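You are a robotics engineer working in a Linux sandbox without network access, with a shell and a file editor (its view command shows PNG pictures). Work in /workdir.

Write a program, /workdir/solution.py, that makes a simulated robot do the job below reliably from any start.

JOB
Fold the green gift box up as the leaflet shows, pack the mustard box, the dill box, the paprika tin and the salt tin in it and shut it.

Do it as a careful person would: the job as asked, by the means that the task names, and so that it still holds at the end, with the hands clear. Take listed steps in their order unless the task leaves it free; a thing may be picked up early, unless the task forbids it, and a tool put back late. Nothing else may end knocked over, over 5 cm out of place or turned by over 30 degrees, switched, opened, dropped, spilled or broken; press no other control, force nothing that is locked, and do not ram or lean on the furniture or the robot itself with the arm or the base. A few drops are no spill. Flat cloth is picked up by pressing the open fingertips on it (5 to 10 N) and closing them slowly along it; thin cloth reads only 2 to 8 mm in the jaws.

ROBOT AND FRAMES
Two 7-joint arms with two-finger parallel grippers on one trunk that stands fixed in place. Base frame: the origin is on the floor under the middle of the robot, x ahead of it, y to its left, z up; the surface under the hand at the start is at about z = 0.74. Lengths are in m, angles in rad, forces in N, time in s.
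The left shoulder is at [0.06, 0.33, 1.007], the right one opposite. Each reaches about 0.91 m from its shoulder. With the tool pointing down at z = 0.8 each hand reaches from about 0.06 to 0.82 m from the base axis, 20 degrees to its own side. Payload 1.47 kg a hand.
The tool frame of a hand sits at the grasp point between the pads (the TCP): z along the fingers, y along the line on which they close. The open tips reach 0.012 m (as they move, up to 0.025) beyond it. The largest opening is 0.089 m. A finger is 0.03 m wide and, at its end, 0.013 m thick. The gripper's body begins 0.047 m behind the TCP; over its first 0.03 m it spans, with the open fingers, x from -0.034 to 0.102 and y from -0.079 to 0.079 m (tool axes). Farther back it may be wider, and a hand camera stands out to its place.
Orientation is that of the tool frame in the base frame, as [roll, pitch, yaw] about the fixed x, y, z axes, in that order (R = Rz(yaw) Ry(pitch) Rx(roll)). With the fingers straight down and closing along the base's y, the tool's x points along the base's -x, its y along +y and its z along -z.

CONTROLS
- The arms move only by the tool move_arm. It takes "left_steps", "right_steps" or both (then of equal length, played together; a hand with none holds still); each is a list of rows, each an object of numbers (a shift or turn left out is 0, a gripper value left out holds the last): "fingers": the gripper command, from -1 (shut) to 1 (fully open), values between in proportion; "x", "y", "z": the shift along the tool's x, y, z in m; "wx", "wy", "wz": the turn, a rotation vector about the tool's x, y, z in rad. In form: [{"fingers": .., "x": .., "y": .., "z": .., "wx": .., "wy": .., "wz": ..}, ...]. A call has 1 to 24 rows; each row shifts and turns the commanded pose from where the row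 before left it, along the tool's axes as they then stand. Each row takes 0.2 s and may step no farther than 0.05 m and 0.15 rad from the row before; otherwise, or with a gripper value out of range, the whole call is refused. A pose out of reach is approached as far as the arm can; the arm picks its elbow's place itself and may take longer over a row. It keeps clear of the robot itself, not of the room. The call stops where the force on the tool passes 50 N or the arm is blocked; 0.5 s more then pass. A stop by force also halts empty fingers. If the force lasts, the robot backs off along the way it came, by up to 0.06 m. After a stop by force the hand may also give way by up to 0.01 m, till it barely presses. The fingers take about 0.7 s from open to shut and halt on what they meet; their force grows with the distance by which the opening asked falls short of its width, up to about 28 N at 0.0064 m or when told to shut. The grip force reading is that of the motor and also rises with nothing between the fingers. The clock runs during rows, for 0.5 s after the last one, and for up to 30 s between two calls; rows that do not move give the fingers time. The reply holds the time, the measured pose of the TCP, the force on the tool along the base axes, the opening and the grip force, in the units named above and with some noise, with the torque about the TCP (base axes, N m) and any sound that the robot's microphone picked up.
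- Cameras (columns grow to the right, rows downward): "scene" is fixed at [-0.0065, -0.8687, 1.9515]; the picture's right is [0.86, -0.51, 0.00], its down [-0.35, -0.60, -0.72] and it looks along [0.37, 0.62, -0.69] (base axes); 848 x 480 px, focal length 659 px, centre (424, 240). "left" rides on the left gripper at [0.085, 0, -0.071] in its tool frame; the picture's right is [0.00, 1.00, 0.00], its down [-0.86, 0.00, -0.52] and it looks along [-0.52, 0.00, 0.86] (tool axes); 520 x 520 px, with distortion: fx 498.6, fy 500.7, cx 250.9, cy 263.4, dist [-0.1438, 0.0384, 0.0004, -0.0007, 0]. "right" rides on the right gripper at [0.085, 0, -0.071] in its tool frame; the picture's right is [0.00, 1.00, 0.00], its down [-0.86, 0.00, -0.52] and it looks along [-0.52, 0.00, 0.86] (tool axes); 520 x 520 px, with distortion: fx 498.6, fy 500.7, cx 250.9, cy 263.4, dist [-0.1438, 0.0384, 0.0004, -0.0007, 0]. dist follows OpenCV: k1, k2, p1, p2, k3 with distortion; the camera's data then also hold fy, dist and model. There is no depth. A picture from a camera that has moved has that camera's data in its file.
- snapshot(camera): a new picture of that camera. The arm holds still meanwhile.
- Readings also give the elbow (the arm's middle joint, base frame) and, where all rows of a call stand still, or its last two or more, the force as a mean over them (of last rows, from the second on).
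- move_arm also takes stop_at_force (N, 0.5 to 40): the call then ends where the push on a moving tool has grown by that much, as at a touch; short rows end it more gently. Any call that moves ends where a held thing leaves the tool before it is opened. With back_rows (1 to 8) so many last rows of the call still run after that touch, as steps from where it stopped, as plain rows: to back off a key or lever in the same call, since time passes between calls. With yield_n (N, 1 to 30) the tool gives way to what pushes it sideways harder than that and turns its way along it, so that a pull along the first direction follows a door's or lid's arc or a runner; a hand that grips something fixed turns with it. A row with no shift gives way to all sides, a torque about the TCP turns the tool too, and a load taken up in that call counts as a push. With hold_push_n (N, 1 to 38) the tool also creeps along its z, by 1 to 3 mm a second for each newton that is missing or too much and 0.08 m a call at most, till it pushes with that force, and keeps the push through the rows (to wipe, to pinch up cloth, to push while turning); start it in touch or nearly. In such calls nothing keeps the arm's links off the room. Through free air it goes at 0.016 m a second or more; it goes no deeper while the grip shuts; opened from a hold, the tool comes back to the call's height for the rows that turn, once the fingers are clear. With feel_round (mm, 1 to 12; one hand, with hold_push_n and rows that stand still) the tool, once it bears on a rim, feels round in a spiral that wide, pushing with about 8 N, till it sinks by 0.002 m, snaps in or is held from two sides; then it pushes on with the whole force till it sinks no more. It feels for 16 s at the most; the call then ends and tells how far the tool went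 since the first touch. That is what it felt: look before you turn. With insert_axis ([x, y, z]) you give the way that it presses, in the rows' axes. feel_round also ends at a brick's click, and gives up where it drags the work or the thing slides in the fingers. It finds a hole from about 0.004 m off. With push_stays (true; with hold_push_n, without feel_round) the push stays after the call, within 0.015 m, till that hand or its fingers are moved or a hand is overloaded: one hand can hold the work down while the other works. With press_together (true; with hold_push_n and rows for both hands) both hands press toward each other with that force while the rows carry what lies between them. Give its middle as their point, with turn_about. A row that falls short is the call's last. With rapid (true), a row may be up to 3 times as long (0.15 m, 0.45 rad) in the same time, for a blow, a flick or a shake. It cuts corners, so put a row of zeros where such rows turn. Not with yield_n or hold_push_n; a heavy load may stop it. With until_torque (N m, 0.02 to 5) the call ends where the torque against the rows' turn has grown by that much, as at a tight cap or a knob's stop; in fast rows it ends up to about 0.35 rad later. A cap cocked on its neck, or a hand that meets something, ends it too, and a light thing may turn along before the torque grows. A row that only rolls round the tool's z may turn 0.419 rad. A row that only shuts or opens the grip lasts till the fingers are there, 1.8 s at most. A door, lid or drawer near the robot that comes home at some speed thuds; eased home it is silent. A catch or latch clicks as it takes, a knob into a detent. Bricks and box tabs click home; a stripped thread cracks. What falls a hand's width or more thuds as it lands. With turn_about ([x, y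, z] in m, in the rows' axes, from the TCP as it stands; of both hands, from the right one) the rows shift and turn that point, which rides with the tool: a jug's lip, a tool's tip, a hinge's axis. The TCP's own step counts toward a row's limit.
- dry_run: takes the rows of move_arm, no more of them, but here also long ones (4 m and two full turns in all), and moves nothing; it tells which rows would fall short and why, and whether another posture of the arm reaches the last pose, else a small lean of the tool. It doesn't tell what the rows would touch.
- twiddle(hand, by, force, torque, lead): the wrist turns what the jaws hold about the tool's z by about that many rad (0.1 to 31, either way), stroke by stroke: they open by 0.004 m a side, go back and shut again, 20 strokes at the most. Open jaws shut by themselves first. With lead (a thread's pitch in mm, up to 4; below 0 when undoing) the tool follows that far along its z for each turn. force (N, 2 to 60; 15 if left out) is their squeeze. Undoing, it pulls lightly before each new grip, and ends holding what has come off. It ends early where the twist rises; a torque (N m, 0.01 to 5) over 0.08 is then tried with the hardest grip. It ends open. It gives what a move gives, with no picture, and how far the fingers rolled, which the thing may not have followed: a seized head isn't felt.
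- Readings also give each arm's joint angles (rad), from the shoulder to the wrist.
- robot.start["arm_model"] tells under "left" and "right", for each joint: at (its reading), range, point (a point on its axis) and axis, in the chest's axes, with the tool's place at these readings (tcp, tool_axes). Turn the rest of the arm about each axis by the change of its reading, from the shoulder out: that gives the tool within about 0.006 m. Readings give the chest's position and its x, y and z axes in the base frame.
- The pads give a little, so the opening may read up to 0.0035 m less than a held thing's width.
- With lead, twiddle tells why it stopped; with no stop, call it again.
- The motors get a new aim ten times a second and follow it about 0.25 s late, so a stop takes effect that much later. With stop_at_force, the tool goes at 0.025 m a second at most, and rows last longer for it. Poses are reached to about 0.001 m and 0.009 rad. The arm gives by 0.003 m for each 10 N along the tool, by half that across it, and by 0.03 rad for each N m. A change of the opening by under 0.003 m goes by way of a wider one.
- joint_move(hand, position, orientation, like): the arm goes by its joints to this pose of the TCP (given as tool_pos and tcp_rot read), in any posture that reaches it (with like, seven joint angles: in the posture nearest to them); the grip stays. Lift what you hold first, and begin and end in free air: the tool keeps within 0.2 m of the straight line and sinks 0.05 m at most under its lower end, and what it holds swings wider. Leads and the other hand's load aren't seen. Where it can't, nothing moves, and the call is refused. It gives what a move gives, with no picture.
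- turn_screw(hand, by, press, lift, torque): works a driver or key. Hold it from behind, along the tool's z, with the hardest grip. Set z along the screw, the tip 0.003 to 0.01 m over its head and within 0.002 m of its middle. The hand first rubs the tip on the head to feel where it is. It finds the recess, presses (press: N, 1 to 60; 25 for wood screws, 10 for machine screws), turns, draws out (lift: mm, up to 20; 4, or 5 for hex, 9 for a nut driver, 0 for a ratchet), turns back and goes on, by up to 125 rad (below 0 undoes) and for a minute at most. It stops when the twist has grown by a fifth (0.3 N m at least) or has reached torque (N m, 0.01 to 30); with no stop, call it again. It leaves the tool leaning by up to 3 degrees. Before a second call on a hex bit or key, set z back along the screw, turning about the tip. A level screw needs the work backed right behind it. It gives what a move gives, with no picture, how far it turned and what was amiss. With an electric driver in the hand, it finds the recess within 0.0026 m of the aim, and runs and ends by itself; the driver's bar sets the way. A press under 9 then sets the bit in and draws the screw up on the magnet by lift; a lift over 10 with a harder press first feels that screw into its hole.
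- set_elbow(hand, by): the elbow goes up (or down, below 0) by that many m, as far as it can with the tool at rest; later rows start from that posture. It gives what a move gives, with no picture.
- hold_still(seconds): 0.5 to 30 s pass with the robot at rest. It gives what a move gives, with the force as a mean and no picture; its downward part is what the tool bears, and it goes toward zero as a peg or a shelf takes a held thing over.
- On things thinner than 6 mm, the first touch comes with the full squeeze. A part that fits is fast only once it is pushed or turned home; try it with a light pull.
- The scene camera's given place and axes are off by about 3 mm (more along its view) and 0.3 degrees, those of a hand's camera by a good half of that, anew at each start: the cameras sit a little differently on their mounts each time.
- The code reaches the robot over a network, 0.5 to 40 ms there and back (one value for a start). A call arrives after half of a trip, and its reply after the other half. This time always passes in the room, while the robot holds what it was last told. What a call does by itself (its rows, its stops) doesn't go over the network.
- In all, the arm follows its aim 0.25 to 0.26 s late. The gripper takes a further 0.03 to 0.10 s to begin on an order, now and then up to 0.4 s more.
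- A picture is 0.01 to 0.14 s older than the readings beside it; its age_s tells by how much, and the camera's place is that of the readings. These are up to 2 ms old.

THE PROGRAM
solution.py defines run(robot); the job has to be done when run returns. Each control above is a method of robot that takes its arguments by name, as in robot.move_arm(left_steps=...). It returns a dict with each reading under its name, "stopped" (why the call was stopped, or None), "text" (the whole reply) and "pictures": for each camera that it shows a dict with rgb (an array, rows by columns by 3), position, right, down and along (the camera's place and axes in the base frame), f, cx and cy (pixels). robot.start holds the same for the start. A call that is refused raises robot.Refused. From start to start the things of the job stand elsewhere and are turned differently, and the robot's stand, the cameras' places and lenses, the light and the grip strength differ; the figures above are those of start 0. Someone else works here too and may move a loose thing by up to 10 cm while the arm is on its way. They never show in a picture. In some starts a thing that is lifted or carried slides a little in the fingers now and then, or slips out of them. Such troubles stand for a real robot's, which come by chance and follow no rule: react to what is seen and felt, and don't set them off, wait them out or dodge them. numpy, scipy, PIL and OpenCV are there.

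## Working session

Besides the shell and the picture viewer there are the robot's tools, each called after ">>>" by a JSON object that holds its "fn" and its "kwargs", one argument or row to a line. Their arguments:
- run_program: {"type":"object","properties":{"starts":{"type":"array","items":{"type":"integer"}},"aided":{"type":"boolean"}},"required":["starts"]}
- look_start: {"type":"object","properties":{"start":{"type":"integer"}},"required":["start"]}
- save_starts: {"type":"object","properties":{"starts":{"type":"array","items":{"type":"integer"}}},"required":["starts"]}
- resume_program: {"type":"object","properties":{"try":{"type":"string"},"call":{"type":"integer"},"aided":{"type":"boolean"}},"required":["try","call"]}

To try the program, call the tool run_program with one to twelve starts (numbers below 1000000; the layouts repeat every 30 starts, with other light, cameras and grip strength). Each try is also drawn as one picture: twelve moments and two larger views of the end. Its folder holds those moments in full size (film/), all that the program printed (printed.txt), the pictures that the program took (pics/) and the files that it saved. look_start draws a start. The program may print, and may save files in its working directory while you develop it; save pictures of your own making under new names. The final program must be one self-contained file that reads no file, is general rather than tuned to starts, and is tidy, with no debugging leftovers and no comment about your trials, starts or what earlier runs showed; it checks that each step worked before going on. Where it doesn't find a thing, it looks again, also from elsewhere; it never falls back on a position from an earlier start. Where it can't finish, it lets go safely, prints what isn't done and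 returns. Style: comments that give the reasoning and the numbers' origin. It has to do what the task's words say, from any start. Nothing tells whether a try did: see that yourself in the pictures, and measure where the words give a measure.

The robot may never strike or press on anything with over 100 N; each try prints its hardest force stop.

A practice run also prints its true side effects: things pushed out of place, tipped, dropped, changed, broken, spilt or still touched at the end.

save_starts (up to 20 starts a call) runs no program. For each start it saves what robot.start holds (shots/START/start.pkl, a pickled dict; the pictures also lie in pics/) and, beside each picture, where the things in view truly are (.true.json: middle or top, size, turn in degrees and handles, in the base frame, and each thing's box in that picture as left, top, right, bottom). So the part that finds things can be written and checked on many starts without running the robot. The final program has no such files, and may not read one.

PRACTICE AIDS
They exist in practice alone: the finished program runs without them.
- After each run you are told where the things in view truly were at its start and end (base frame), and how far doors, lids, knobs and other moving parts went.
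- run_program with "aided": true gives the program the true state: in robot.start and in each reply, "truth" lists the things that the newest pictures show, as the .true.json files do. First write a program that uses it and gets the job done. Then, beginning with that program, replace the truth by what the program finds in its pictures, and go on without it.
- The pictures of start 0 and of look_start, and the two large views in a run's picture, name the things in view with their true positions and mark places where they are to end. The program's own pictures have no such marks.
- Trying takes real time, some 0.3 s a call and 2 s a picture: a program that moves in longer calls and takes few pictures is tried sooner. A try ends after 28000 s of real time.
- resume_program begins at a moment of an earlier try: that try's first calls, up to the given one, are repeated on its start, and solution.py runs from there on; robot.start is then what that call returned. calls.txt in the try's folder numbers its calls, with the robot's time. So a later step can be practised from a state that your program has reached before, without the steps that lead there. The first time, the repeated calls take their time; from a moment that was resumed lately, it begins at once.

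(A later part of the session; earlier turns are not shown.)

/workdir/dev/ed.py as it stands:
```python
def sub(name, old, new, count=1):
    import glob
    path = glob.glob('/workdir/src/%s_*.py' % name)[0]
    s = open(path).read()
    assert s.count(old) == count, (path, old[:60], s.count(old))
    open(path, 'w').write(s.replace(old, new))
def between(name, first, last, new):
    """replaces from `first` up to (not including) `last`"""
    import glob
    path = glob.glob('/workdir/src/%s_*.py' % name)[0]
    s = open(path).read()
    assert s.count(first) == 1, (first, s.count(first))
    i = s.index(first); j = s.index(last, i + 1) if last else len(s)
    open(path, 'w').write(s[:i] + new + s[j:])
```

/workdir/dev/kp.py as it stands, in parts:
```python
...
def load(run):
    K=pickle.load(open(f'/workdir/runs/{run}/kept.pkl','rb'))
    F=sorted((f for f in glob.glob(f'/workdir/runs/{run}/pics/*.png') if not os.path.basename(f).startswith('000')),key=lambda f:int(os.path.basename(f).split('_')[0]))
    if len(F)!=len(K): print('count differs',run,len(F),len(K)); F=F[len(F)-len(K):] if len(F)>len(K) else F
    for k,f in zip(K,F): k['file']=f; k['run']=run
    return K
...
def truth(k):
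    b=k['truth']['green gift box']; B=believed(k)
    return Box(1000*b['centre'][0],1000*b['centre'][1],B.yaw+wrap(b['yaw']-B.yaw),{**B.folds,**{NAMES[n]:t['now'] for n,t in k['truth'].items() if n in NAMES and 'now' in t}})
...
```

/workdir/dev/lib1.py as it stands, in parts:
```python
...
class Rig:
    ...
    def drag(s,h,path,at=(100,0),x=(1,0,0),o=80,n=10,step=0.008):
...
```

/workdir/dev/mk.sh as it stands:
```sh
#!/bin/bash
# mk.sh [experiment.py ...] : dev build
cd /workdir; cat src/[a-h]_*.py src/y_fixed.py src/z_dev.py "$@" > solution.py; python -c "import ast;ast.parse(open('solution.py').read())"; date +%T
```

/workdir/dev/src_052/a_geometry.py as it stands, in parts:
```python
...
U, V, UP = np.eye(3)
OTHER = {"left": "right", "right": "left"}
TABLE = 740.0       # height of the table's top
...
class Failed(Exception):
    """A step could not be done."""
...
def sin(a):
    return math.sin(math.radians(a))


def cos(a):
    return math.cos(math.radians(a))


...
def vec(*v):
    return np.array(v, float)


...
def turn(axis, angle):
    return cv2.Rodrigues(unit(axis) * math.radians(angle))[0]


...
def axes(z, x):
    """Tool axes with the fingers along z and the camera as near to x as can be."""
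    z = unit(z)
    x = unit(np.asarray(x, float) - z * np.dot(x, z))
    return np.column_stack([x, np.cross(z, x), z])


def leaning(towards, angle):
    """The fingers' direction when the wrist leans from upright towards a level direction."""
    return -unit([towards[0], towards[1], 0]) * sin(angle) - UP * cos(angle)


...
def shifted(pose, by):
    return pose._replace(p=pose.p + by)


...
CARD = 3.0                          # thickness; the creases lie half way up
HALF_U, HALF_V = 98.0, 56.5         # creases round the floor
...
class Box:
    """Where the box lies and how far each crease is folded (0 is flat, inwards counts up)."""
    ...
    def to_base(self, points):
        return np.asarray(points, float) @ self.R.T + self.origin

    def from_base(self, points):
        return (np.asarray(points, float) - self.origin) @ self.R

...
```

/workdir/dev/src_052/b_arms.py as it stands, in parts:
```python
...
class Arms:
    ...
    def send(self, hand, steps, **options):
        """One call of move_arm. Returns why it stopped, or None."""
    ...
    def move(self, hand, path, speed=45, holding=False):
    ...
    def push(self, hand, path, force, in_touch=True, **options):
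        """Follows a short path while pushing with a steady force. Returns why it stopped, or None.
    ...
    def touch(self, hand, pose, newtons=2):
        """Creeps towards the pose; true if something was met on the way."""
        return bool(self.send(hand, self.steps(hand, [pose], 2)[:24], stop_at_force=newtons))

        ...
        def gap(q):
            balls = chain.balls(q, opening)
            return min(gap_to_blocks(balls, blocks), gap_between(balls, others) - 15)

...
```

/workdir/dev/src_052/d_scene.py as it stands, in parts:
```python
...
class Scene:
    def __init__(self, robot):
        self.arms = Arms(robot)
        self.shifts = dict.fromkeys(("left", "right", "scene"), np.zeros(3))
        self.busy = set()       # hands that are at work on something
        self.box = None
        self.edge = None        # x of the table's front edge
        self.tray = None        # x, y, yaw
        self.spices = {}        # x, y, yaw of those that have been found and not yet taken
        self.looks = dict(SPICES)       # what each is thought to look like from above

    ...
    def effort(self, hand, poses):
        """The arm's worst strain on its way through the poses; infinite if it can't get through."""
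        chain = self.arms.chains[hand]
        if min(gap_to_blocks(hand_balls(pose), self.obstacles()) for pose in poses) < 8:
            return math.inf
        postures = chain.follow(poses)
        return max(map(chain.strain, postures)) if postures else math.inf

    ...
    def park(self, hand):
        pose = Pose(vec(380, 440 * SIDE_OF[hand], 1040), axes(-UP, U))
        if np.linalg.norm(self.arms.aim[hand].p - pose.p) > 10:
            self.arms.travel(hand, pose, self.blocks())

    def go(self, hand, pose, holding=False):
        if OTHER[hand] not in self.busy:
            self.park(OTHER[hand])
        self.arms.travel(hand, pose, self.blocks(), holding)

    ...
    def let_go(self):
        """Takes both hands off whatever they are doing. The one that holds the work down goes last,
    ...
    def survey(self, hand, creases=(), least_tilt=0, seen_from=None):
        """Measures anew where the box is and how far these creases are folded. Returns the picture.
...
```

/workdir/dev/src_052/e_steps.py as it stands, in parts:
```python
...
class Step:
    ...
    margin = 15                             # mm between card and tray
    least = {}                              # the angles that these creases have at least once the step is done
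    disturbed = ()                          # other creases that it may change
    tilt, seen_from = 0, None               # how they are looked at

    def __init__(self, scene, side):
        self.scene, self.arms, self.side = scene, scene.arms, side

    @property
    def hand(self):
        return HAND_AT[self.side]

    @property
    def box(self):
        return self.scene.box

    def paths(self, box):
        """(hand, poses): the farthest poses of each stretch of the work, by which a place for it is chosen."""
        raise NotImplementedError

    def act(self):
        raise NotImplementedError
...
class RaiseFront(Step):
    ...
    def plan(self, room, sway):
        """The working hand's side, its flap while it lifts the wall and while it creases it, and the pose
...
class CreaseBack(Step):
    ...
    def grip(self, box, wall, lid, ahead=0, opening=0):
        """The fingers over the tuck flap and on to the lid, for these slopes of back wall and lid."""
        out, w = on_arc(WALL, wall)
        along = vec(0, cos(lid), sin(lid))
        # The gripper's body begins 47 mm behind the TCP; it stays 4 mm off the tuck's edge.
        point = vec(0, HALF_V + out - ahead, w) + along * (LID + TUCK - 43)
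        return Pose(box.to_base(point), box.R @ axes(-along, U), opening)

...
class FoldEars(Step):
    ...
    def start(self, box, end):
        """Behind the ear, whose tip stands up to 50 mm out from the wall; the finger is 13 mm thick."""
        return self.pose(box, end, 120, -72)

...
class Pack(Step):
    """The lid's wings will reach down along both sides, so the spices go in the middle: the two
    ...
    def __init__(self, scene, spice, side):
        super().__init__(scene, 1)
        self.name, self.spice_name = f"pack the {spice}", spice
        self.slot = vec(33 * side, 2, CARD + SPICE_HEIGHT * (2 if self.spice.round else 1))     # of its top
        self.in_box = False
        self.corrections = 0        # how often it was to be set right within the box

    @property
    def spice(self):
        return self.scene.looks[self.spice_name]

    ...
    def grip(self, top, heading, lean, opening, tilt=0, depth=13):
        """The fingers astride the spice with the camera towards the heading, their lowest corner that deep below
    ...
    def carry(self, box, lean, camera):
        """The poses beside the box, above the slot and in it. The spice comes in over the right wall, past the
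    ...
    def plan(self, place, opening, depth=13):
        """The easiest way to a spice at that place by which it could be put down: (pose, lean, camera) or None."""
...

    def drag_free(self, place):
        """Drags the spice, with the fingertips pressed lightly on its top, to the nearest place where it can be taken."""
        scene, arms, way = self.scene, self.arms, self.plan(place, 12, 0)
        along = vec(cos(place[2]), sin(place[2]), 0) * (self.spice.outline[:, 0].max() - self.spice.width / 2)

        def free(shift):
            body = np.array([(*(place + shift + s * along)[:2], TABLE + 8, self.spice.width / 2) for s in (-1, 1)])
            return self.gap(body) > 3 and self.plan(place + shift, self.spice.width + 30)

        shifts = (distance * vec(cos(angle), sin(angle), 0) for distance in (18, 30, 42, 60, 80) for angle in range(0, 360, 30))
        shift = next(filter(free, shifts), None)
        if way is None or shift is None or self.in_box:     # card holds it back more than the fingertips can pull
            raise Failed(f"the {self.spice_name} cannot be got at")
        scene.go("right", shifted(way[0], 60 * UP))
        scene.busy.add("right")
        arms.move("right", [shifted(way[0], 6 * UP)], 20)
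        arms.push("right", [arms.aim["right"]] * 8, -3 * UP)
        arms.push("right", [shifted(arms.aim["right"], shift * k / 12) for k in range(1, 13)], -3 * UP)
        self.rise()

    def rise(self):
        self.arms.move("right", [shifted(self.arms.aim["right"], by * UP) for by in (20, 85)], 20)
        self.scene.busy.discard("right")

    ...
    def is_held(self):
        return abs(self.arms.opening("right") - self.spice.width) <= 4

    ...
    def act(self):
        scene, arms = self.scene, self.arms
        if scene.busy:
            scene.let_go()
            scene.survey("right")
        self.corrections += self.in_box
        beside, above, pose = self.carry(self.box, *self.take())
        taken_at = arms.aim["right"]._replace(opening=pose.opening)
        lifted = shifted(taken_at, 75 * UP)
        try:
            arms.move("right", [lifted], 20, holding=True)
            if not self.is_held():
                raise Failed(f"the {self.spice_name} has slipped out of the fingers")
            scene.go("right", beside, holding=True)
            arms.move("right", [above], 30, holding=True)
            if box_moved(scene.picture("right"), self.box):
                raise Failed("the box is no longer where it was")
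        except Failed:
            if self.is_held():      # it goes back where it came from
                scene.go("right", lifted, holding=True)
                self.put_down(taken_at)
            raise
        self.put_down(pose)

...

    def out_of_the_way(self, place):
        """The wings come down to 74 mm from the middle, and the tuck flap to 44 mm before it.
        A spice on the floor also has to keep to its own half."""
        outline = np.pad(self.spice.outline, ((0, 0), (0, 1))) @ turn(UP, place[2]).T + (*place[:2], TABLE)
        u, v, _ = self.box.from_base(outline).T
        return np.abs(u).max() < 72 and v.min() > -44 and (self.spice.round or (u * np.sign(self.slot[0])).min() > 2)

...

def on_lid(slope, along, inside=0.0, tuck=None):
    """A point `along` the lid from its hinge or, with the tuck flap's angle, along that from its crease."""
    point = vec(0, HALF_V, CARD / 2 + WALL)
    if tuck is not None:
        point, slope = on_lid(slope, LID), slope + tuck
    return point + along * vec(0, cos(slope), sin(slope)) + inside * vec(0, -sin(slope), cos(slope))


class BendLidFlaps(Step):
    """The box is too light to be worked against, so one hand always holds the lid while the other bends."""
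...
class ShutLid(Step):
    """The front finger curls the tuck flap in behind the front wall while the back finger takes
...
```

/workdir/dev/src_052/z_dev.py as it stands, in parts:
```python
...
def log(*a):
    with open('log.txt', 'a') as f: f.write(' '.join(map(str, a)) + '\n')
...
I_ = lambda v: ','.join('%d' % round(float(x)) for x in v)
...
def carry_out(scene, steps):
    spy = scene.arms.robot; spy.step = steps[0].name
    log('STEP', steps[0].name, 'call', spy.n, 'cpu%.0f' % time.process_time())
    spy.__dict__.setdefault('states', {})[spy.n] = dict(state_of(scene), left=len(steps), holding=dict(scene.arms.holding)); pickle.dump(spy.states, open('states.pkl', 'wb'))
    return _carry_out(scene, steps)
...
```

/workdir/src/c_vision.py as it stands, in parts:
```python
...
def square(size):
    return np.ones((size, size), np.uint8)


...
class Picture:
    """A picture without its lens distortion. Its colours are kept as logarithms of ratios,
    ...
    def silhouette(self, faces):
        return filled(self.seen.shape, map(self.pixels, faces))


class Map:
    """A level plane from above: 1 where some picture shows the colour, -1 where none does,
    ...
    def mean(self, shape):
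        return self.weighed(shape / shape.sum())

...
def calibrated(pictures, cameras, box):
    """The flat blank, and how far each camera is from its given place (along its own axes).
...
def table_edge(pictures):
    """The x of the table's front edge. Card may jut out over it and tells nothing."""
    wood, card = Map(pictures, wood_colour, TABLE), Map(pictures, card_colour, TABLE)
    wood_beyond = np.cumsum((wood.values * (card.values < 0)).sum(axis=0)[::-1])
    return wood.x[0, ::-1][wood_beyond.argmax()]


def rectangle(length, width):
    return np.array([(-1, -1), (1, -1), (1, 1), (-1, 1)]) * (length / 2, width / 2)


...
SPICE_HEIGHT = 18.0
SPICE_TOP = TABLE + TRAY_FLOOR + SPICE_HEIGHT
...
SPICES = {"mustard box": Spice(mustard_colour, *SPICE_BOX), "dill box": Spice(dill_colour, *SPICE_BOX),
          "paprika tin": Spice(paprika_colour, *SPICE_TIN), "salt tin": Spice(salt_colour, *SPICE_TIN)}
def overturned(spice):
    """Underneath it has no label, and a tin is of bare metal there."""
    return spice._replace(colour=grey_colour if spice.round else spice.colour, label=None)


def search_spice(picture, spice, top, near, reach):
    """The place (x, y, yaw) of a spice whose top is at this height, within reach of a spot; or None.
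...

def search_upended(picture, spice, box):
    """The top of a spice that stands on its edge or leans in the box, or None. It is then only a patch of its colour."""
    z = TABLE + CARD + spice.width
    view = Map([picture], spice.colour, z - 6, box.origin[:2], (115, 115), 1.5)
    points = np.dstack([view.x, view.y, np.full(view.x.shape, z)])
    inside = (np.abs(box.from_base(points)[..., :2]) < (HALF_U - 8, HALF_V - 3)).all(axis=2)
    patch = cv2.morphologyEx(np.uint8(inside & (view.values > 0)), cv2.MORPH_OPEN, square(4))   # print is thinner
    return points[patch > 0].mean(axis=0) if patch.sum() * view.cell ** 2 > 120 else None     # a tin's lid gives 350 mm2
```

View /workdir/dev/m.png

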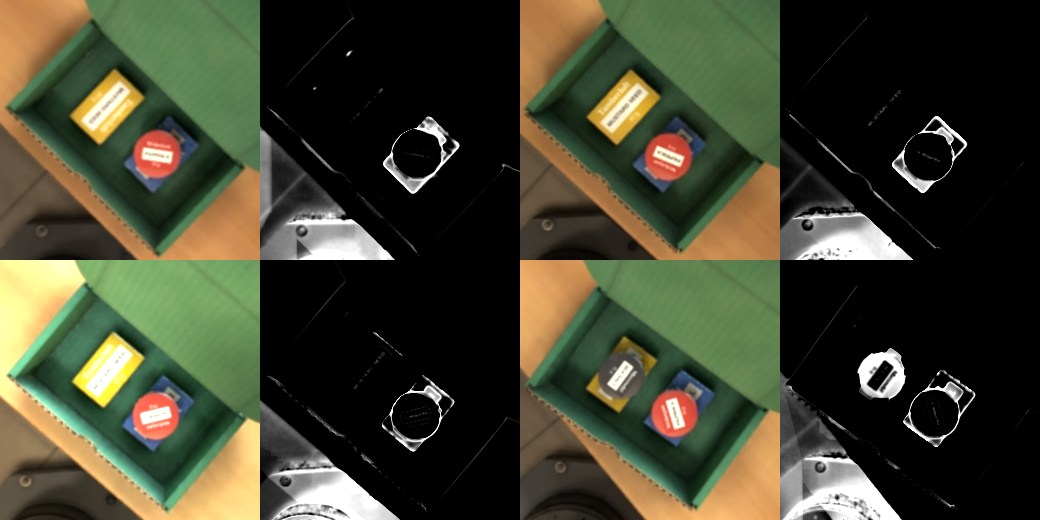

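```bash
cd /workdir/dev; python - <<'EOF'
from ed import *
between('c','def search_upended',None,'''def search_upended(picture, spice, box, packed):
    """The place (x, y, 0) of a spice that stands on its edge or leans in the box, or None. It shows only as a patch
    of its colour beside the packed ones, whose tops are given in box axes."""
    known = picture.silhouette([box.to_base(top) - down * UP for top in packed for down in (0, SPICE_HEIGHT)])
    colour = spice.colour(picture) * (1 - cv2.dilate(known, square(9)))
    view = Map([picture], lambda _: colour, TABLE + 40, box.origin[:2], (115, 115), 1.5)
    places = np.dstack([view.x, view.y, np.zeros(view.x.shape)])
    inside = (np.abs(box.from_base(places)[..., :2]) < (HALF_U - 8, HALF_V - 3)).all(axis=2)
    patch = cv2.morphologyEx(np.uint8(inside & (view.values > 0)), cv2.MORPH_OPEN, square(4)) > 0   # drops seams and print
    return places[patch].mean(axis=0) if patch.sum() * view.cell ** 2 > 150 else None   # a tin's lid shows 370 mm² edge-on
'''.replace('mm²','sq mm'))
sub('d','''        self.looks = dict(SPICES) ''','''        self.packed = {}        # the outlines of the tops of those in the box, in box axes
        self.looks = dict(SPICES) ''')
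sub('e','''        self.in_box = False
''','''        self.in_box = False
        self.upended = None         # its place, if it has fallen into the box and does not lie flat
''')
sub('e','''    @property
    def top(self):
        return TABLE + self.slot[2] if self.in_box else SPICE_TOP
''','''    @property
    def top(self):
        if self.upended is not None:
            return TABLE + CARD + 2 * self.spice.outline.max()
        return TABLE + self.slot[2] if self.in_box else SPICE_TOP
''')
between('e','    def drag_free','    def rise','''    def drag(self, place, shift):
        """Presses the fingertips lightly on the spice's top, and shifts them."""
        scene, arms, way = self.scene, self.arms, self.plan(place, 12, 0)
        if way is None:
            raise Failed(f"the {self.spice_name} cannot be got at")
        scene.go("right", shifted(way[0], 60 * UP))
        scene.busy.add("right")
        arms.move("right", [shifted(way[0], 6 * UP)], 20)
        arms.push("right", [arms.aim["right"]] * 14, -3 * UP)
        arms.push("right", [shifted(arms.aim["right"], shift * k / 12) for k in range(1, 13)], -3 * UP)
        self.rise()

    def drag_free(self, place):
        """Drags the spice to the nearest place where it can be taken."""
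        along = vec(cos(place[2]), sin(place[2]), 0) * (self.spice.outline[:, 0].max() - self.spice.width / 2)

        def free(shift):
            body = np.array([(*(place + shift + s * along)[:2], TABLE + 8, self.spice.width / 2) for s in (-1, 1)])
            return self.gap(body) > 3 and self.plan(place + shift, self.spice.width + 30)

        shifts = (distance * vec(cos(angle), sin(angle), 0) for distance in (18, 30, 42, 60, 80) for angle in range(0, 360, 30))
        shift = next(filter(free, shifts), None)
        if shift is None or self.in_box:    # card holds it back more than the fingertips can pull
            raise Failed(f"the {self.spice_name} cannot be got at")
        self.drag(place, shift)

    def topple(self):
        """Tips the upended spice away from the nearest wall, where it would stand in the way of a flap of the lid."""
        at = self.box.from_base(self.upended)
        inwards = self.box.R @ min((U, -U, V, -V), key=lambda way: way @ at + np.abs(way) @ (HALF_U, HALF_V, 0))
        self.drag(self.upended + 4 * inwards, TOPPLE * inwards)

''')
sub('e','''        self.corrections += self.in_box
''','''        self.corrections += self.in_box
        if self.upended is not None:
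            return self.topple()
''')
between('e','    def out_of_the_way','\n\ndef on_lid','''    def out_of_the_way(self, outline):
        """The wings come down to 74 mm from the middle, and the tuck flap to 44 mm before it.
        A spice on the floor also has to keep to its own half."""
        u, v, _ = outline.T
        return np.abs(u).max() < 72 and v.min() > -44 and (self.spice.round or (u * np.sign(self.slot[0])).min() > 2)

    def done(self):
        """A spice that is in the box but will not be set right is left there; shutting the lid shows whether it may."""
        scene, name, picture = self.scene, self.spice_name, self.scene.survey("right")
        top = TABLE + self.slot[2]
        seen = search_spice(picture, self.spice, top, self.box.origin, 90)
        if seen is None or any(np.abs(self.box.from_base(seen)[:2]) > (HALF_U, HALF_V)):
            self.upended = search_upended(picture, SPICES[name], self.box, scene.packed.values())
            self.in_box = self.upended is not None
            return self.in_box and self.corrections >= 2
        self.in_box, self.upended = True, None
        outline = self.box.from_base(np.pad(self.spice.outline, ((0, 0), (0, 1))) @ turn(UP, seen[2]).T + (*seen[:2], top))
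        if self.corrections < 2 and not self.out_of_the_way(outline):
            scene.spices[name] = seen
            return False
        scene.packed[name] = outline
        return True
''')
EOF
cat > t_st.py <<'EOF'
from kp import *
def P(n,sh=np.zeros(3)):
    f=f'/workdir/runs/052_start144/pics/{n}.png'
    d=json.load(open(f[:-3]+'json')); d['rgb']=cv2.imread(f)[...,::-1].copy(); return Picture(d,[],sh)
ps=[P(n) for n in ('008_left','010_left','014_right')]
r=calibrated(ps,('left','left','right'),Box(534,258,-84)); print(r and r[1], table_edge(ps))
EOF
OMP_NUM_THREADS=1 python t_st.py; cat x_drag.py | head -30
```

```text
{'left': array([ 0.4,  1.5, -1. ]), 'right': array([ 2.7,  1.1, -0.2])} 384.0

def experiment(spy):
    scene = Scene(spy); arms = scene.arms
    scene.find_blank()
    hand = 'left'
    variants = [(12, 70, 16, 0, 'push'), (25, 89, 16, 0, 'push'), (25, 89, 5, 0, 'push'), (25, 89, 5, 0, 'move'), (25, 89, 16, 0, 'move'), (12, 89, 3, 0, 'move'), (25, 0, 5, 0, 'move'), (25, 0, 5, 30, 'move'),(25, 89, 5, 25, 'move')]
    for i, (force, opening, rows, lean, how) in enumerate(variants):
        box = scene.box; s = -1 if i % 2 == 0 else 1
        shift, angle = vec(20, 40, 0) * s, 20 * s * (opening > 0)
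        pose = box.pose((0, 20, CARD + 2 + 15 * sin(lean)), leaning(-U, lean), U, opening)
        scene.reach(hand, pose)
        arms.push(hand, [arms.aim[hand]] * 8, -force * UP)
        p0 = spy.true_place(); t0 = arms.pose(hand)
        way = [swung(shifted(arms.aim[hand], k * shift), np.zeros(3), UP, k * angle)._replace(opening=None) for k in np.linspace(0, 1, rows + 1)[1:]]
        if how == 'push': arms.push(hand, way, -force * UP)
        else: arms.move(hand, way)
        log('DRAG', force, opening, rows, lean, how, 'hand', I_(arms.pose(hand).p - t0.p), 'box', I_(spy.true_place() - p0), 'F', I_(arms.force(hand)))
        scene.box = box.at(*spy.true_place())
        scene.withdraw(hand)
```

```bash
cd /workdir/dev; python - <<'EOF'
from ed import *
sub('e','''        self.in_box = False
        self.upended = None ''','''        self.brought = False        # whether it has been carried up to the box
        self.in_box = False
        self.upended = None ''')
sub('e','''            scene.go("right", beside, holding=True)
''','''            scene.go("right", beside, holding=True)
            self.brought = True
''')
sub('e','''            self.upended = search_upended(picture, SPICES[name], self.box, scene.packed.values())
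            self.in_box = self.upended is not None
            return self.in_box and self.corrections >= 2
''','''            if self.upended is not None:    # once tipped, it may well lie on its face
                return self.corrections > 0
            if self.brought:
                self.upended = search_upended(picture, SPICES[name], self.box, scene.packed.values())
            self.in_box = self.upended is not None
            return False
''')
EOF
cat > x_top.py <<'EOF'

TOPPLE = 40
def experiment(spy):
    log('START', spy.start.get('stopped'), spy.start['right_opening'], spy.start['right_tool_pos'], spy.start.get('heard'))
    scene = Scene(spy); a = scene.arms
    folds = {'front': 89, 'back': 91, 'lid': -39}
    for s in (-1, 1): folds.update({('front ear', s): 89, ('back ear', s): 89, ('outer', s): 90, ('strip', s): 81, ('inner', s): 98})
    scene.box = Box(478, 199, -76, folds); scene.edge = 384.0; scene.tray = vec(633, -266, 112)
    scene.shifts.update(left=vec(0.4, 1.5, -1), right=vec(2.7, 1.1, -0.2))
    scene.spices = {'salt tin': vec(690, -308, 106)}
    for n, u in (('mustard box', -34), ('dill box', 34)):
        scene.packed[n] = np.c_[rectangle(42, 66) + (u, 3), np.full(4, 21.0)]
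    scene.busy.add('right'); scene.let_go()
    steps = [Pack(scene, 'paprika tin', 1), Pack(scene, 'salt tin', -1), BendLidFlaps(scene, 1), ShutLid(scene, -1)]
    steps[0].brought = True
    log('DONE', steps[0].done(), steps[0].upended)
    while steps:
        carry_out(scene, steps); steps.pop(0)
    scene.let_go()
    for h in OTHER: scene.park(h)
EOF
cd ..; dev/mk.sh dev/x_top.py
```

```text
03:02:16
```

>>> {"fn": "resume_program", "kwargs": {
  "try": "052_start144",
  "call": 317,
  "aided": true
}}

```text
start 144: the program crashed; ended at 915 s after 176 calls; force stops 1, the hardest at 50 N; side effects: none; picture: runs/053_start144/film.png
truly, at the start (base frame, m): green gift box middle [0.534, 0.258, 0.741], turned -84.0 degrees; mustard box middle [0.62, -0.336, 0.753], turned 115.0 degrees; green gift box inside top [0.538, 0.258, 0.743], turned -84.0 degrees; dill box middle [0.646, -0.196, 0.753], turned 115.0 degrees; paprika tin middle [0.575, -0.224, 0.753], turned 106.0 degrees; salt tin middle [0.69, -0.308, 0.753], turned 106.0 degrees; seasoning tray middle [0.633, -0.266, 0.746], turned 112.0 degrees; green gift box right front ear middle [0.46, 0.13, 0.741], turned to -0.0 degrees (shut 90.0, open 0.0); green gift box front wall middle [0.447, 0.249, 0.741], turned to 0.0 degrees (shut 90.0, open 0.0); green gift box right outer wall middle [0.546, 0.129, 0.741], turned to -0.0 degrees (shut 90.0, open 0.0); green gift box right wall top middle [0.549, 0.096, 0.741], turned to 0.0 degrees (shut 90.0, open 0.0); green gift box right inner wall middle [0.553, 0.063, 0.741], turned to 0.0 degrees (shut 90.0, open 0.0); green gift box right back ear middle [0.631, 0.147, 0.741], turned to 0.0 degrees (shut 90.0, open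 0.0); green gift box left front ear middle [0.437, 0.369, 0.741], turned to -0.0 degrees (shut 90.0, open 0.0); green gift box back wall middle [0.62, 0.266, 0.741], turned to -0.0 degrees (shut 90.0, open 0.0); green gift box left outer wall middle [0.521, 0.386, 0.741], turned to -0.0 degrees (shut 90.0, open 0.0)
truly, at the end (base frame, m): green gift box middle [0.476, 0.136, 0.741], turned -90.0 degrees; green gift box left inner wall middle [0.476, 0.252, 0.805], turned to 49.8 degrees (shut 90.0, open 0.0); green gift box left wall top middle [0.475, 0.278, 0.787], turned to 56.1 degrees (shut 90.0, open 0.0); green gift box left front ear middle [0.444, 0.232, 0.771], turned to 85.7 degrees (shut 90.0, open 0.0); green gift box left outer wall middle [0.476, 0.256, 0.762], turned to 42.9 degrees (shut 90.0, open 0.0); green gift box lid middle [0.477, 0.136, 0.8], turned to 91.2 degrees (shut 90.0, open 0.0); green gift box front wall middle [0.419, 0.135, 0.772], turned to 89.1 degrees (shut 90.0, open 0.0); green gift box tuck flap middle [0.422, 0.135, 0.771], turned to 88.4 degrees (shut 90.0, open 0.0); green gift box back wall middle [0.532, 0.136, 0.772], turned to 91.3 degrees (shut 90.0, open 0.0); green gift box right wall top middle [0.477, 0.04, 0.803], turned to 80.9 degrees (shut 90.0, open 0.0); green gift box right inner wall middle [0.477, 0.044, 0.774], turned to 98.3 degrees (shut 90.0, open 0.0); green gift box right outer wall middle [0.477, 0.037, 0.772], turned to 89.6 degrees (shut 90.0, open 0.0); red napkin middle [0.566, -0.696, 0.762]; seasoning tray middle [0.633, -0.266, 0.746], turned 112.0 degrees
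truly, parts that move: green gift box right front ear turns from 90 (shut) to 0 (open) degrees: -0 at the start, -36.4 to 153.2 on the way, 89.5 at the end; green gift box front wall turns from 90 (shut) to 0 (open) degrees: 0 at the start, 0 to 149 on the way, 89.1 at the end; green gift box right outer wall turns from 90 (shut) to 0 (open) degrees: -0 at the start, -0 to 90.4 on the way, 89.6 at the end; green gift box right wall top turns from 90 (shut) to 0 (open) degrees: 0 at the start, 0 to 85.8 on the way, 80.9 at the end; green gift box right inner wall turns from 90 (shut) to 0 (open) degrees: 0 at the start, 0 to 109.9 on the way, 98.3 at the end; green gift box right back ear turns from 90 (shut) to 0 (open) degrees: 0 at the start, -78.5 to 155.5 on the way, 89.5 at the end; green gift box left front ear turns from 90 (shut) to 0 (open) degrees: -0 at the start, -36.4 to 151.6 on the way, 85.7 at the end; green gift box back wall turns from 90 (shut) to 0 (open) degrees: -0 at the start, -0 to 162.4 on the way, 91.3 at the end
Traceback (most recent call last):
  File "solution.py", line 2172, in run
    try: (experiment if 'experiment' in globals() else _run)(spy)
         ~~~~~~~~~~~~~~~~~~~~~~~~~~~~~~~~~~~~~~~~~~~~~~~~~~~^^^^^
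  File "solution.py", line 2200, in experiment
    carry_out(scene, steps); steps.pop(0)
    ~~~~~~~~~^^^^^^^^^^^^^^
  File "solution.py", line 2165, in carry_out
    return _carry_out(scene, steps)
  File "solution.py", line 2020, in carry_out
    raise trouble
<run_path>.Failed: it did not come out as it should
```

```bash
cd /workdir; head -50 runs/053_start144/log.txt | cut -c1-190; grep -n -E "STEP|FAILED|SURVEY|PACKED|VISION" runs/053_start144/log.txt | cut -c1-170; head -5 runs/053_start144/calls.txt
```

```text
   TEXT right joints allow a turn about the tool's z of: [5.934, -1.047]
   TEXT stops so far: 1, the hardest at 50 N
START None 0.0457 [0.4807, 0.1676, 0.8491] None
1 t592 move<grip:0 r 31,-1,91 F 0,-1,-1 o70 H1 box -3,3,-1,0 rwt=81 riw=98 fw=87 row=90 rfe=90 l=-38 bw=91 rbe=90 liw=50
2 t594 move<withdraw:0 r 31,-19,191 F 0,0,1 o70 H0 box -3,3,-1,0 
3 t597 swing<travel:0 r 7,41,408 F 0,0,0 o70 H-1 box -3,3,-1,0 lwt=56 low=46 lfe=86 lbe=88
4 t598 move<grip:0 r 9,39,413 F 0,0,0 o88 H0 box -3,3,-1,0 
   TEXT taken
5 snap right picture_<look_at 
SURVEY 477,204,-77 box 2,2,0,0 l=-40(-38) cpu0.7
DONE True None
STEP pack the paprika tin call 5 cpu3
6 t602 swing<travel:1725 r 607,-237,288 F 0,0,0 o88 H0 box 2,2,0,0 
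7 t603 swing<travel:1725 l 0,13,314 F 0,0,0 o89 H-0 box 2,2,0,0 
8 snap left picture_<look_at 
9 t612 swing<travel:1725 l -252,-43,287 F -1,0,1 o89 H-0 box 2,2,0,0 
10 t613 move<grip:1725 r 606,-235,278 F 0,0,0 o58 H-1 box 2,2,0,0 
11 t616 swing<travel:1725 r 37,0,94 F 0,0,0 o58 H-0 box 2,2,0,0 
12 snap right picture_<take 
13 t618 move<take:1725 r 37,1,57 F -1,0,1 o58 H0 box 2,2,0,0 
14 t622 touch<take:1725 r 37,1,27 F 0,0,0 o58 H-1 box 2,2,0,0 
15 t623 move<grip:1725 r 37,1,26 F 0,0,0 o46 H1 box 2,2,0,0 
16 t624 move<act:1729 r 36,-1,101 F 0,0,0 o46 H0 box 2,2,0,0 p@36,0,105/0
17 t628 move<travel:1732 r 199,2,84 F 0,-1,0 o46 H0 box 2,2,0,0 p@199,1,88/0
18 t630 move<act:1734 r 33,4,86 F 0,0,0 o46 H-1 box 2,2,0,0 p@33,4,90/0
19 snap right picture_<act 
20 t631 move<put_down:1742 r 33,2,37 F 1,0,-1 o46 H1 box 2,2,0,0 p@32,2,41/0
   TEXT stopped in row 8 (right hand): the force on the tool changed by as much as was asked; the commanded pose now lies on the row's line, as far along as the tool go
21 t634 touch<put_down:1742 r 33,2,26 F 0,0,1 o46 H0 box 2,2,0,0 p@33,1,30/0
22 t634 move<grip:1742 r 33,2,27 F 0,0,0 o55 H1 box 2,2,0,0 
23 t636 move<rise:1742 r 34,3,112 F 0,-1,0 o55 H-0 box 2,2,0,0 
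24 t640 swing<travel:0 r 8,43,405 F 0,1,0 o55 H-1 box 2,2,0,0 
25 t641 move<grip:0 r 10,39,413 F 0,0,-1 o89 H0 box 2,2,0,0 
26 snap right picture_<look_at 
SURVEY 477,205,-78 box 2,3,1,0 l=-40(-38) cpu0.9
PACKED paprika tin True True 32,-1,30,54,0
STEP pack the salt tin call 26 cpu13
27 t644 move<grip:1725 r 8,43,407 F 0,0,-1 o63 H-0 box 2,3,1,0 
28 t646 swing<travel:1725 r 542,77,78 F -1,0,1 o63 H1 box 2,3,1,0 
29 snap right picture_<take 
30 t647 move<take:1725 r 541,87,44 F -1,0,0 o63 H-0 box 2,3,1,0 
31 t651 touch<take:1725 r 543,95,17 F -1,0,0 o63 H-0 box 2,3,1,0 
32 t652 move<grip:1725 r 544,96,14 F 0,0,1 o46 H0 box 2,3,1,0 
33 t653 move<act:1729 r 544,97,87 F -1,0,-1 o46 H-0 box 2,3,1,0 s@545,99,86/0
34 t656 move<travel:1732 r 200,2,89 F 0,0,-1 o46 H-0 box 2,3,1,0 s@200,4,89/0
35 t659 move<act:1734 r -34,3,88 F 0,1,-1 o46 H-0 box 2,3,1,0 s@-33,4,87/0
36 snap right picture_<act 
37 t660 move<put_down:1742 r -33,2,41 F 0,1,1 o46 H-0 box 2,3,1,0 s@-32,4,40/0
38 t662 touch<put_down:1742 r -32,3,31 F 1,-1,1 o46 H0 box 2,3,1,0 s@-32,5,30/0 liw=52 lwt=59
39 t664 move<grip:1742 r -32,3,32 F 0,0,0 o55 H0 box 2,3,1,0 liw=51 lwt=58
10:SURVEY 477,204,-77 box 2,2,0,0 l=-40(-38) cpu0.7
12:STEP pack the paprika tin call 5 cpu3
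35:SURVEY 477,205,-78 box 2,3,1,0 l=-40(-38) cpu0.9
36:PACKED paprika tin True True 32,-1,30,54,0
37:STEP pack the salt tin call 26 cpu13
55:SURVEY 478,204,-77 box 1,2,0,0 l=-40(-38) cpu0.7
56:STEP bend the lid's wings and tuck flap call 43 cpu16
69:SURVEY 479,138,-91 box 2,1,1,0 l=-39(-38) cpu0.9
112:SURVEY 485,137,-92 box 2,-4,0,0 llw=97(103) rlw=106(104) tf=59(60) l=10(7) cpu1.3
113:STEP shut the lid call 93 cpu19
132:SURVEY 483,175,-91 box 40,0,-1,0 l=43(90) tf=73(90) llw=103(103) rlw=103(?) cpu1.6
133:VISION-ERR None {'lid': 89.8, 'tuck': 89.8}
150:SURVEY 481,170,-91 box 35,0,0,0 l=51(91) tf=88(89) llw=103(103) rlw=104(?) cpu1.6
151:VISION-ERR None {'lid': 90.7}
168:SURVEY 478,171,-90 box 36,0,-1,0 l=50(91) tf=89(88) llw=103(103) rlw=105(?) cpu1.2
169:VISION-ERR None {'lid': 91.2}
186:SURVEY 478,171,-90 box 36,0,0,0 l=50(91) tf=88(88) llw=103(103) rlw=104(?) cpu1.4
187:VISION-ERR None {'lid': 91.2}
205:SURVEY 476,171,-89 box 35,-1,-1,0 l=49(91) tf=90(88) llw=103(103) rlw=105(?) cpu1.5
206:VISION-ERR None {'lid': 91.2}
1 0.1 s snapshot
2 0.1 s snapshot
3 0.2 s snapshot
4 5.9 s joint_move
5 11.9 s joint_move
```

```bash
cd /workdir; cat > dev/x_top.py <<'EOF'

TOPPLE = 40
DROP_U = 82
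def experiment(spy):
    scene = Scene(spy); a = scene.arms
    folds = {'front': 89, 'back': 91, 'lid': -39}
    for s in (-1, 1): folds.update({('front ear', s): 89, ('back ear', s): 89, ('outer', s): 90, ('strip', s): 81, ('inner', s): 98})
    folds.update({('outer', -1): 46, ('strip', -1): 56, ('inner', -1): 50})
    scene.box = Box(475, 202, -77, folds); scene.edge = 384.0; scene.tray = vec(633, -266, 112)
    scene.shifts.update(left=vec(0.4, 1.5, -1), right=vec(2.7, 1.1, -0.2))
    scene.spices = {'salt tin': vec(690, -308, 106)}
    for n, u in (('mustard box', -33), ('dill box', 37)):
        scene.packed[n] = np.c_[rectangle(42, 66) + (u, 1), np.full(4, 21.0)]
    a.move('right', [shifted(a.aim['right'], scene.box.R @ U * (DROP_U - 36))], 20)
    scene.busy.add('right'); scene.let_go()
    steps = [Pack(scene, 'paprika tin', 1)]
    steps[0].brought = True
    try:
        done = steps[0].done(); log('DONE', done, steps[0].upended is not None and scene.box.from_base(steps[0].upended))
        if not done: carry_out(scene, steps)
    except Failed as f: log('GAVE UP', f)
    scene.let_go(); scene.survey('right')
    for n in SPICES: log(n, spy.truth.get(n))
EOF
dev/mk.sh dev/x_top.py
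```

```text
03:25:08
```

>>> {"fn": "resume_program", "kwargs": {
  "try": "052_start144",
  "call": 317,
  "aided": true
}}

```text
start 144: the program ran to its end; ended at 621 s after 17 calls; force stops 0; side effects: none; picture: runs/054_start144/film.png
truly, at the start (base frame, m): green gift box middle [0.534, 0.258, 0.741], turned -84.0 degrees; mustard box middle [0.62, -0.336, 0.753], turned 115.0 degrees; green gift box inside top [0.538, 0.258, 0.743], turned -84.0 degrees; dill box middle [0.646, -0.196, 0.753], turned 115.0 degrees; paprika tin middle [0.575, -0.224, 0.753], turned 106.0 degrees; salt tin middle [0.69, -0.308, 0.753], turned 106.0 degrees; seasoning tray middle [0.633, -0.266, 0.746], turned 112.0 degrees; green gift box right front ear middle [0.46, 0.13, 0.741], turned to -0.0 degrees (shut 90.0, open 0.0); green gift box front wall middle [0.447, 0.249, 0.741], turned to 0.0 degrees (shut 90.0, open 0.0); green gift box right outer wall middle [0.546, 0.129, 0.741], turned to -0.0 degrees (shut 90.0, open 0.0); green gift box right wall top middle [0.549, 0.096, 0.741], turned to 0.0 degrees (shut 90.0, open 0.0); green gift box right inner wall middle [0.553, 0.063, 0.741], turned to 0.0 degrees (shut 90.0, open 0.0); green gift box right back ear middle [0.631, 0.147, 0.741], turned to 0.0 degrees (shut 90.0, open 0.0); green gift box left front ear middle [0.437, 0.369, 0.741], turned to -0.0 degrees (shut 90.0, open 0.0); green gift box back wall middle [0.62, 0.266, 0.741], turned to -0.0 degrees (shut 90.0, open 0.0); green gift box left outer wall middle [0.521, 0.386, 0.741], turned to -0.0 degrees (shut 90.0, open 0.0)
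truly, at the end (base frame, m): green gift box middle [0.48, 0.203, 0.741], turned -77.0 degrees; mustard box middle [0.471, 0.233, 0.752], turned -167.0 degrees; green gift box inside top [0.484, 0.204, 0.743], turned -77.0 degrees; dill box middle [0.484, 0.17, 0.752], turned 12.0 degrees; paprika tin middle [0.495, 0.139, 0.764], turned 91.0 degrees; salt tin middle [0.69, -0.308, 0.753], turned 106.0 degrees; green gift box left lid wing middle [0.542, 0.329, 0.847], turned to 0.2 degrees (shut 90.0, open 0.0); green gift box tuck flap middle [0.614, 0.234, 0.911], turned to 0.3 degrees (shut 90.0, open 0.0); green gift box left inner wall middle [0.455, 0.312, 0.806], turned to 49.8 degrees (shut 90.0, open 0.0); green gift box left wall top middle [0.449, 0.339, 0.789], turned to 56.4 degrees (shut 90.0, open 0.0); green gift box left outer wall middle [0.453, 0.319, 0.764], turned to 46.3 degrees (shut 90.0, open 0.0); green gift box left front ear middle [0.426, 0.29, 0.772], turned to 85.8 degrees (shut 90.0, open 0.0); green gift box left back ear middle [0.489, 0.303, 0.77], turned to 87.5 degrees (shut 90.0, open 0.0); green gift box lid middle [0.566, 0.223, 0.846], turned to -38.2 degrees (shut 90.0, open 0.0); green gift box right lid wing middle [0.591, 0.116, 0.847], turned to 0.1 degrees (shut 90.0, open 0.0); green gift box front wall middle [0.423, 0.19, 0.772], turned to 86.7 degrees (shut 90.0, open 0.0)
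truly, parts that move: green gift box right front ear turns from 90 (shut) to 0 (open) degrees: -0 at the start, -0 to -0 on the way, -0 at the end; green gift box front wall turns from 90 (shut) to 0 (open) degrees: 0 at the start, 0 to 86.8 on the way, 86.7 at the end; green gift box right outer wall turns from 90 (shut) to 0 (open) degrees: -0 at the start, -0 to 89.6 on the way, 89.6 at the end; green gift box right wall top turns from 90 (shut) to 0 (open) degrees: 0 at the start, 0 to 81.1 on the way, 81.1 at the end; green gift box right inner wall turns from 90 (shut) to 0 (open) degrees: 0 at the start, 0 to 98.2 on the way, 98.2 at the end; green gift box right back ear turns from 90 (shut) to 0 (open) degrees: 0 at the start, 0 to 0 on the way, 0 at the end; green gift box left front ear turns from 90 (shut) to 0 (open) degrees: -0 at the start, -0 to 85.8 on the way, 85.8 at the end; green gift box back wall turns from 90 (shut) to 0 (open) degrees: -0 at the start, -0 to 91 on the way, 91 at the end
```

```bash
cd /workdir; cut -c1-200 runs/054_start144/log.txt | head -70
```

```text
   TEXT right joints allow a turn about the tool's z of: [5.934, -1.047]
   TEXT stops so far: 1, the hardest at 50 N
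1 t593 move<experiment:0 r 80,2,87 F 0,-1,-1 o46 H1 box 0,5,0,0 rwt=81 riw=98 fw=87 row=90 l=-38 bw=91 liw=50 lfe=86
2 t594 move<grip:0 r 81,2,91 F 0,0,0 o70 H-0 box 0,5,0,0 p@78,5,26/90
3 t595 move<withdraw:0 r 81,-19,188 F 0,0,0 o70 H-0 box 0,5,0,0 
4 t598 swing<travel:0 r 7,39,408 F -1,1,0 o70 H0 box 0,5,0,0 lwt=56 low=46
5 t600 move<grip:0 r 9,36,413 F 1,1,0 o88 H-0 box 0,5,0,0 
   TEXT taken
6 snap right picture_<look_at lbe=88
SURVEY 479,203,-77 box 0,2,0,0 l=-40(-38) cpu0.5
PACKED paprika tin False True 78,-1,26,0,90
DONE False [  71.5    1.8 -740. ]
STEP pack the paprika tin call 6 cpu2
7 t605 move<grip:1724 r 5,38,402 F 0,1,0 o12 H-1 box 0,2,0,0 
8 t607 swing<travel:1724 r 68,2,109 F 0,0,0 o12 H-0 box 0,2,0,0 
9 t608 move<drag:1724 r 69,2,54 F 0,0,0 o12 H-0 box 0,2,0,0 
10 t611 push<drag:1724 r 70,0,47 F 0,1,3 o12 H0 box 0,2,0,0 
11 t614 push<drag:1724 r 31,-1,45 F 0,0,0 o12 H-0 box 0,2,0,0 d@33,-2,12/0 p@66,2,24/144
12 t616 move<rise:1724 r 30,0,130 F 1,0,-1 o12 H1 box 0,2,0,0 
13 t618 swing<travel:0 r 6,41,402 F 0,0,0 o12 H-0 box 0,2,0,0 
14 t619 move<grip:0 r 10,36,413 F 0,0,0 o89 H0 box 0,2,0,0 
15 snap right picture_<look_at 
SURVEY 478,202,-77 box 0,2,0,0 l=-39(-38) cpu0.5
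PACKED paprika tin True True 66,0,24,78,144
16 t621 swing<travel:0 r 10,36,413 F 0,-1,0 o89 H-0 box 0,2,0,0 
17 snap right picture_<look_at 
SURVEY 478,202,-77 box 0,2,0,0 l=-40(-38) cpu0.6
mustard box {'name': 'mustard box', 'centre': [0.471, 0.233, 0.752], 'size': [0.066, 0.042, 0.018], 'yaw': -167.0, 'tilt': 0, 'foot_top_z': [0.743, 0.761]}
dill box {'name': 'dill box', 'centre': [0.484, 0.17, 0.752], 'size': [0.066, 0.042, 0.018], 'yaw': 12.0, 'tilt': 0, 'foot_top_z': [0.743, 0.761]}
paprika tin {'name': 'paprika tin', 'centre': [0.495, 0.139, 0.764], 'size': [0.046, 0.046, 0.018], 'yaw': 91.0, 'tilt': 144, 'foot_top_z': [0.741, 0.786]}
salt tin {'name': 'salt tin', 'centre': [0.69, -0.308, 0.753], 'size': [0.046, 0.046, 0.018], 'yaw': 106.0, 'tilt': 0, 'foot_top_z': [0.744, 0.762]}
END cpu6
```

```bash
cd /workdir; cp src/e_steps.py dev/e_topple.py; cp dev/src_052/e_steps.py src/e_steps.py; cd dev; python - <<'EOF'
from ed import *
sub('e','''        self.in_box = False
''','''        self.brought = False        # whether it has been carried up to the box
        self.in_box = False
        self.wedged = None          # its place in box axes, if it has fallen into the gap by a side wall
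''')
sub('e','''            scene.go("right", beside, holding=True)
''','''            scene.go("right", beside, holding=True)
            self.brought = True
''')
sub('e','''        self.corrections += self.in_box
''','''        self.corrections += self.in_box
        if self.wedged is not None:
            return self.fish_out()
''')
sub('e','''    def rise(self):
''','''    def fish_out(self):
        """Takes a tin from the gap by a side wall to its slot. Whether it stands there or leans on its neighbour,
        its rim can be taken along the wall, 25 mm up; tipped by 40 degrees more, it falls flat when let go."""
        scene, arms, box, (u, v, _) = self.scene, self.arms, self.box, self.wedged
        wall = np.sign(u) * U

        def poses(camera):
            upright = box.pose((np.clip(u, -70, 70), v, 20), -UP, camera * U, 58)    # 3 mm off the wall
            tipped = box.pose((*self.slot[:2], 70), leaning(-wall, 40), camera * U, 37)
            return upright, shifted(upright, 50 * UP), tipped

        pose, above, tipped = min(map(poses, (-1, 1)), key=lambda way: scene.effort("right", way))
        scene.go("right", shifted(pose, 70 * UP))
        scene.busy.add("right")
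        arms.move("right", [shifted(pose, 35 * UP)], 20)
        arms.touch("right", pose, 4)
        arms.grip("right", 37)
        if not self.is_held():
            raise Failed(f"the {self.spice_name} cannot be got at")
        arms.move("right", [above._replace(opening=37), tipped], 12, holding=True)
        arms.touch("right", shifted(tipped, -46 * UP))
        arms.grip("right", 55)
        self.rise()

    def rise(self):
''')
between('e','    def out_of_the_way','\n\ndef on_lid','''    def out_of_the_way(self, outline):
        """The wings come down to 74 mm from the middle, and the tuck flap to 44 mm before it.
        A spice on the floor also has to keep to its own half."""
        u, v, _ = outline.T
        return np.abs(u).max() < 72 and v.min() > -44 and (self.spice.round or (u * np.sign(self.slot[0])).min() > 2)

    def done(self):
        """A spice that is in the box but will not be set right is left there; shutting the lid shows whether it may."""
        scene, name, picture = self.scene, self.spice_name, self.scene.survey("right")
        top = TABLE + self.slot[2]
        for scene.looks[name] in self.spice, *([SPICES[name], overturned(SPICES[name])] if self.brought else []), self.spice:
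            seen = search_spice(picture, self.spice, top, self.box.origin, 90)
            flat = seen is not None and all(np.abs(self.box.from_base(seen)[:2]) < (HALF_U, HALF_V))
            if flat:
                break
        if not flat:
            seen = search_upended(picture, SPICES[name], self.box, scene.packed.values()) if self.brought else None
        self.in_box, self.wedged = seen is not None, None
        if not self.in_box:
            return False
        outline = self.box.from_base(np.pad(self.spice.outline, ((0, 0), (0, 1))) @ turn(UP, seen[2]).T + (*seen[:2], top))
        if self.corrections < 2 and not self.out_of_the_way(outline):
            if self.spice.round and abs(outline[:, 0].mean()) > 52:
                self.wedged = outline.mean(axis=0)
                return False
            if flat:
                scene.spices[name] = seen
                return False
        scene.packed[name] = outline
        return True
''')
EOF
cat > x_top.py <<'EOF'

DROPS = [(82, 0), (62, 0), (72, 0), (70, 30), (85, 30), (100, 30), (55, 30)]
def experiment(spy):
    scene = Scene(spy); a = scene.arms
    folds = {'front': 89, 'back': 91, 'lid': -39}
    for s in (-1, 1): folds.update({('front ear', s): 89, ('back ear', s): 89, ('outer', s): 90, ('strip', s): 81, ('inner', s): 98})
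    folds.update({('outer', -1): 46, ('strip', -1): 56, ('inner', -1): 50})
    scene.box = Box(479, 203, -77, folds); scene.edge = 384.0; scene.tray = vec(633, -266, 112)
    scene.shifts.update(left=vec(0.4, 1.5, -1), right=vec(2.7, 1.1, -0.2))
    scene.spices = {'salt tin': vec(690, -308, 106)}
    name = 'paprika tin'
    def true(n): return scene.box.from_base(1000 * np.array(spy.truth[n]['centre']))
    for i, (u, speed) in enumerate(DROPS):
        step = Pack(scene, name, 1)
        if i:
            if spy.truth[name]['tilt'] % 178 > 5 or abs(true(name)[0]) > 52: log('NOT FLAT'); break
            p = step.grip(1000 * np.array(spy.truth[name]['centre']) + 9 * UP, scene.box.yaw + 90, 18, 56)
            scene.go('right', shifted(p, 60 * UP)); a.move('right', [p], 20); a.grip('right', 37); a.move('right', [shifted(p, 60 * UP)._replace(opening=37)], 20)
        beside, above, _ = step.carry(scene.box, 18, 1)
        at = shifted(above, scene.box.R @ U * (u - 33))
        if speed:
            a.move('right', [shifted(at, scene.box.R @ U * 4 * speed)], 20)
            a.send('right', [shifted(at, scene.box.R @ U * k * speed)._replace(opening=37 if k > -1 else 70) for k in (3, 2, 1, 0, -1, -2)])
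        else: a.move('right', [at], 20)
        scene.busy.add('right'); scene.let_go()
        for n, uu in (('mustard box', -33), ('dill box', 34)):
            scene.packed[n] = np.c_[rectangle(42, 66) + (uu, 1), np.full(4, 21.0)]
        scene.packed.pop(name, None); scene.looks = dict(SPICES)
        step.brought = True
        try:
            done = step.done(); log('=== DROP', u, speed, 'true', I_(true(name)), spy.truth[name]['tilt'], 'done', done, step.in_box, step.wedged)
            if not done and step.in_box: carry_out(scene, [step])
        except Failed as f: log('GAVE UP', f)
        scene.let_go(); log('=== AFTER', I_(true(name)), spy.truth[name]['tilt'], 'label', step.spice.label is not None, 'dill', I_(true('dill box')))
EOF
cd ..; dev/mk.sh dev/x_top.py
```

```text
03:28:34
```

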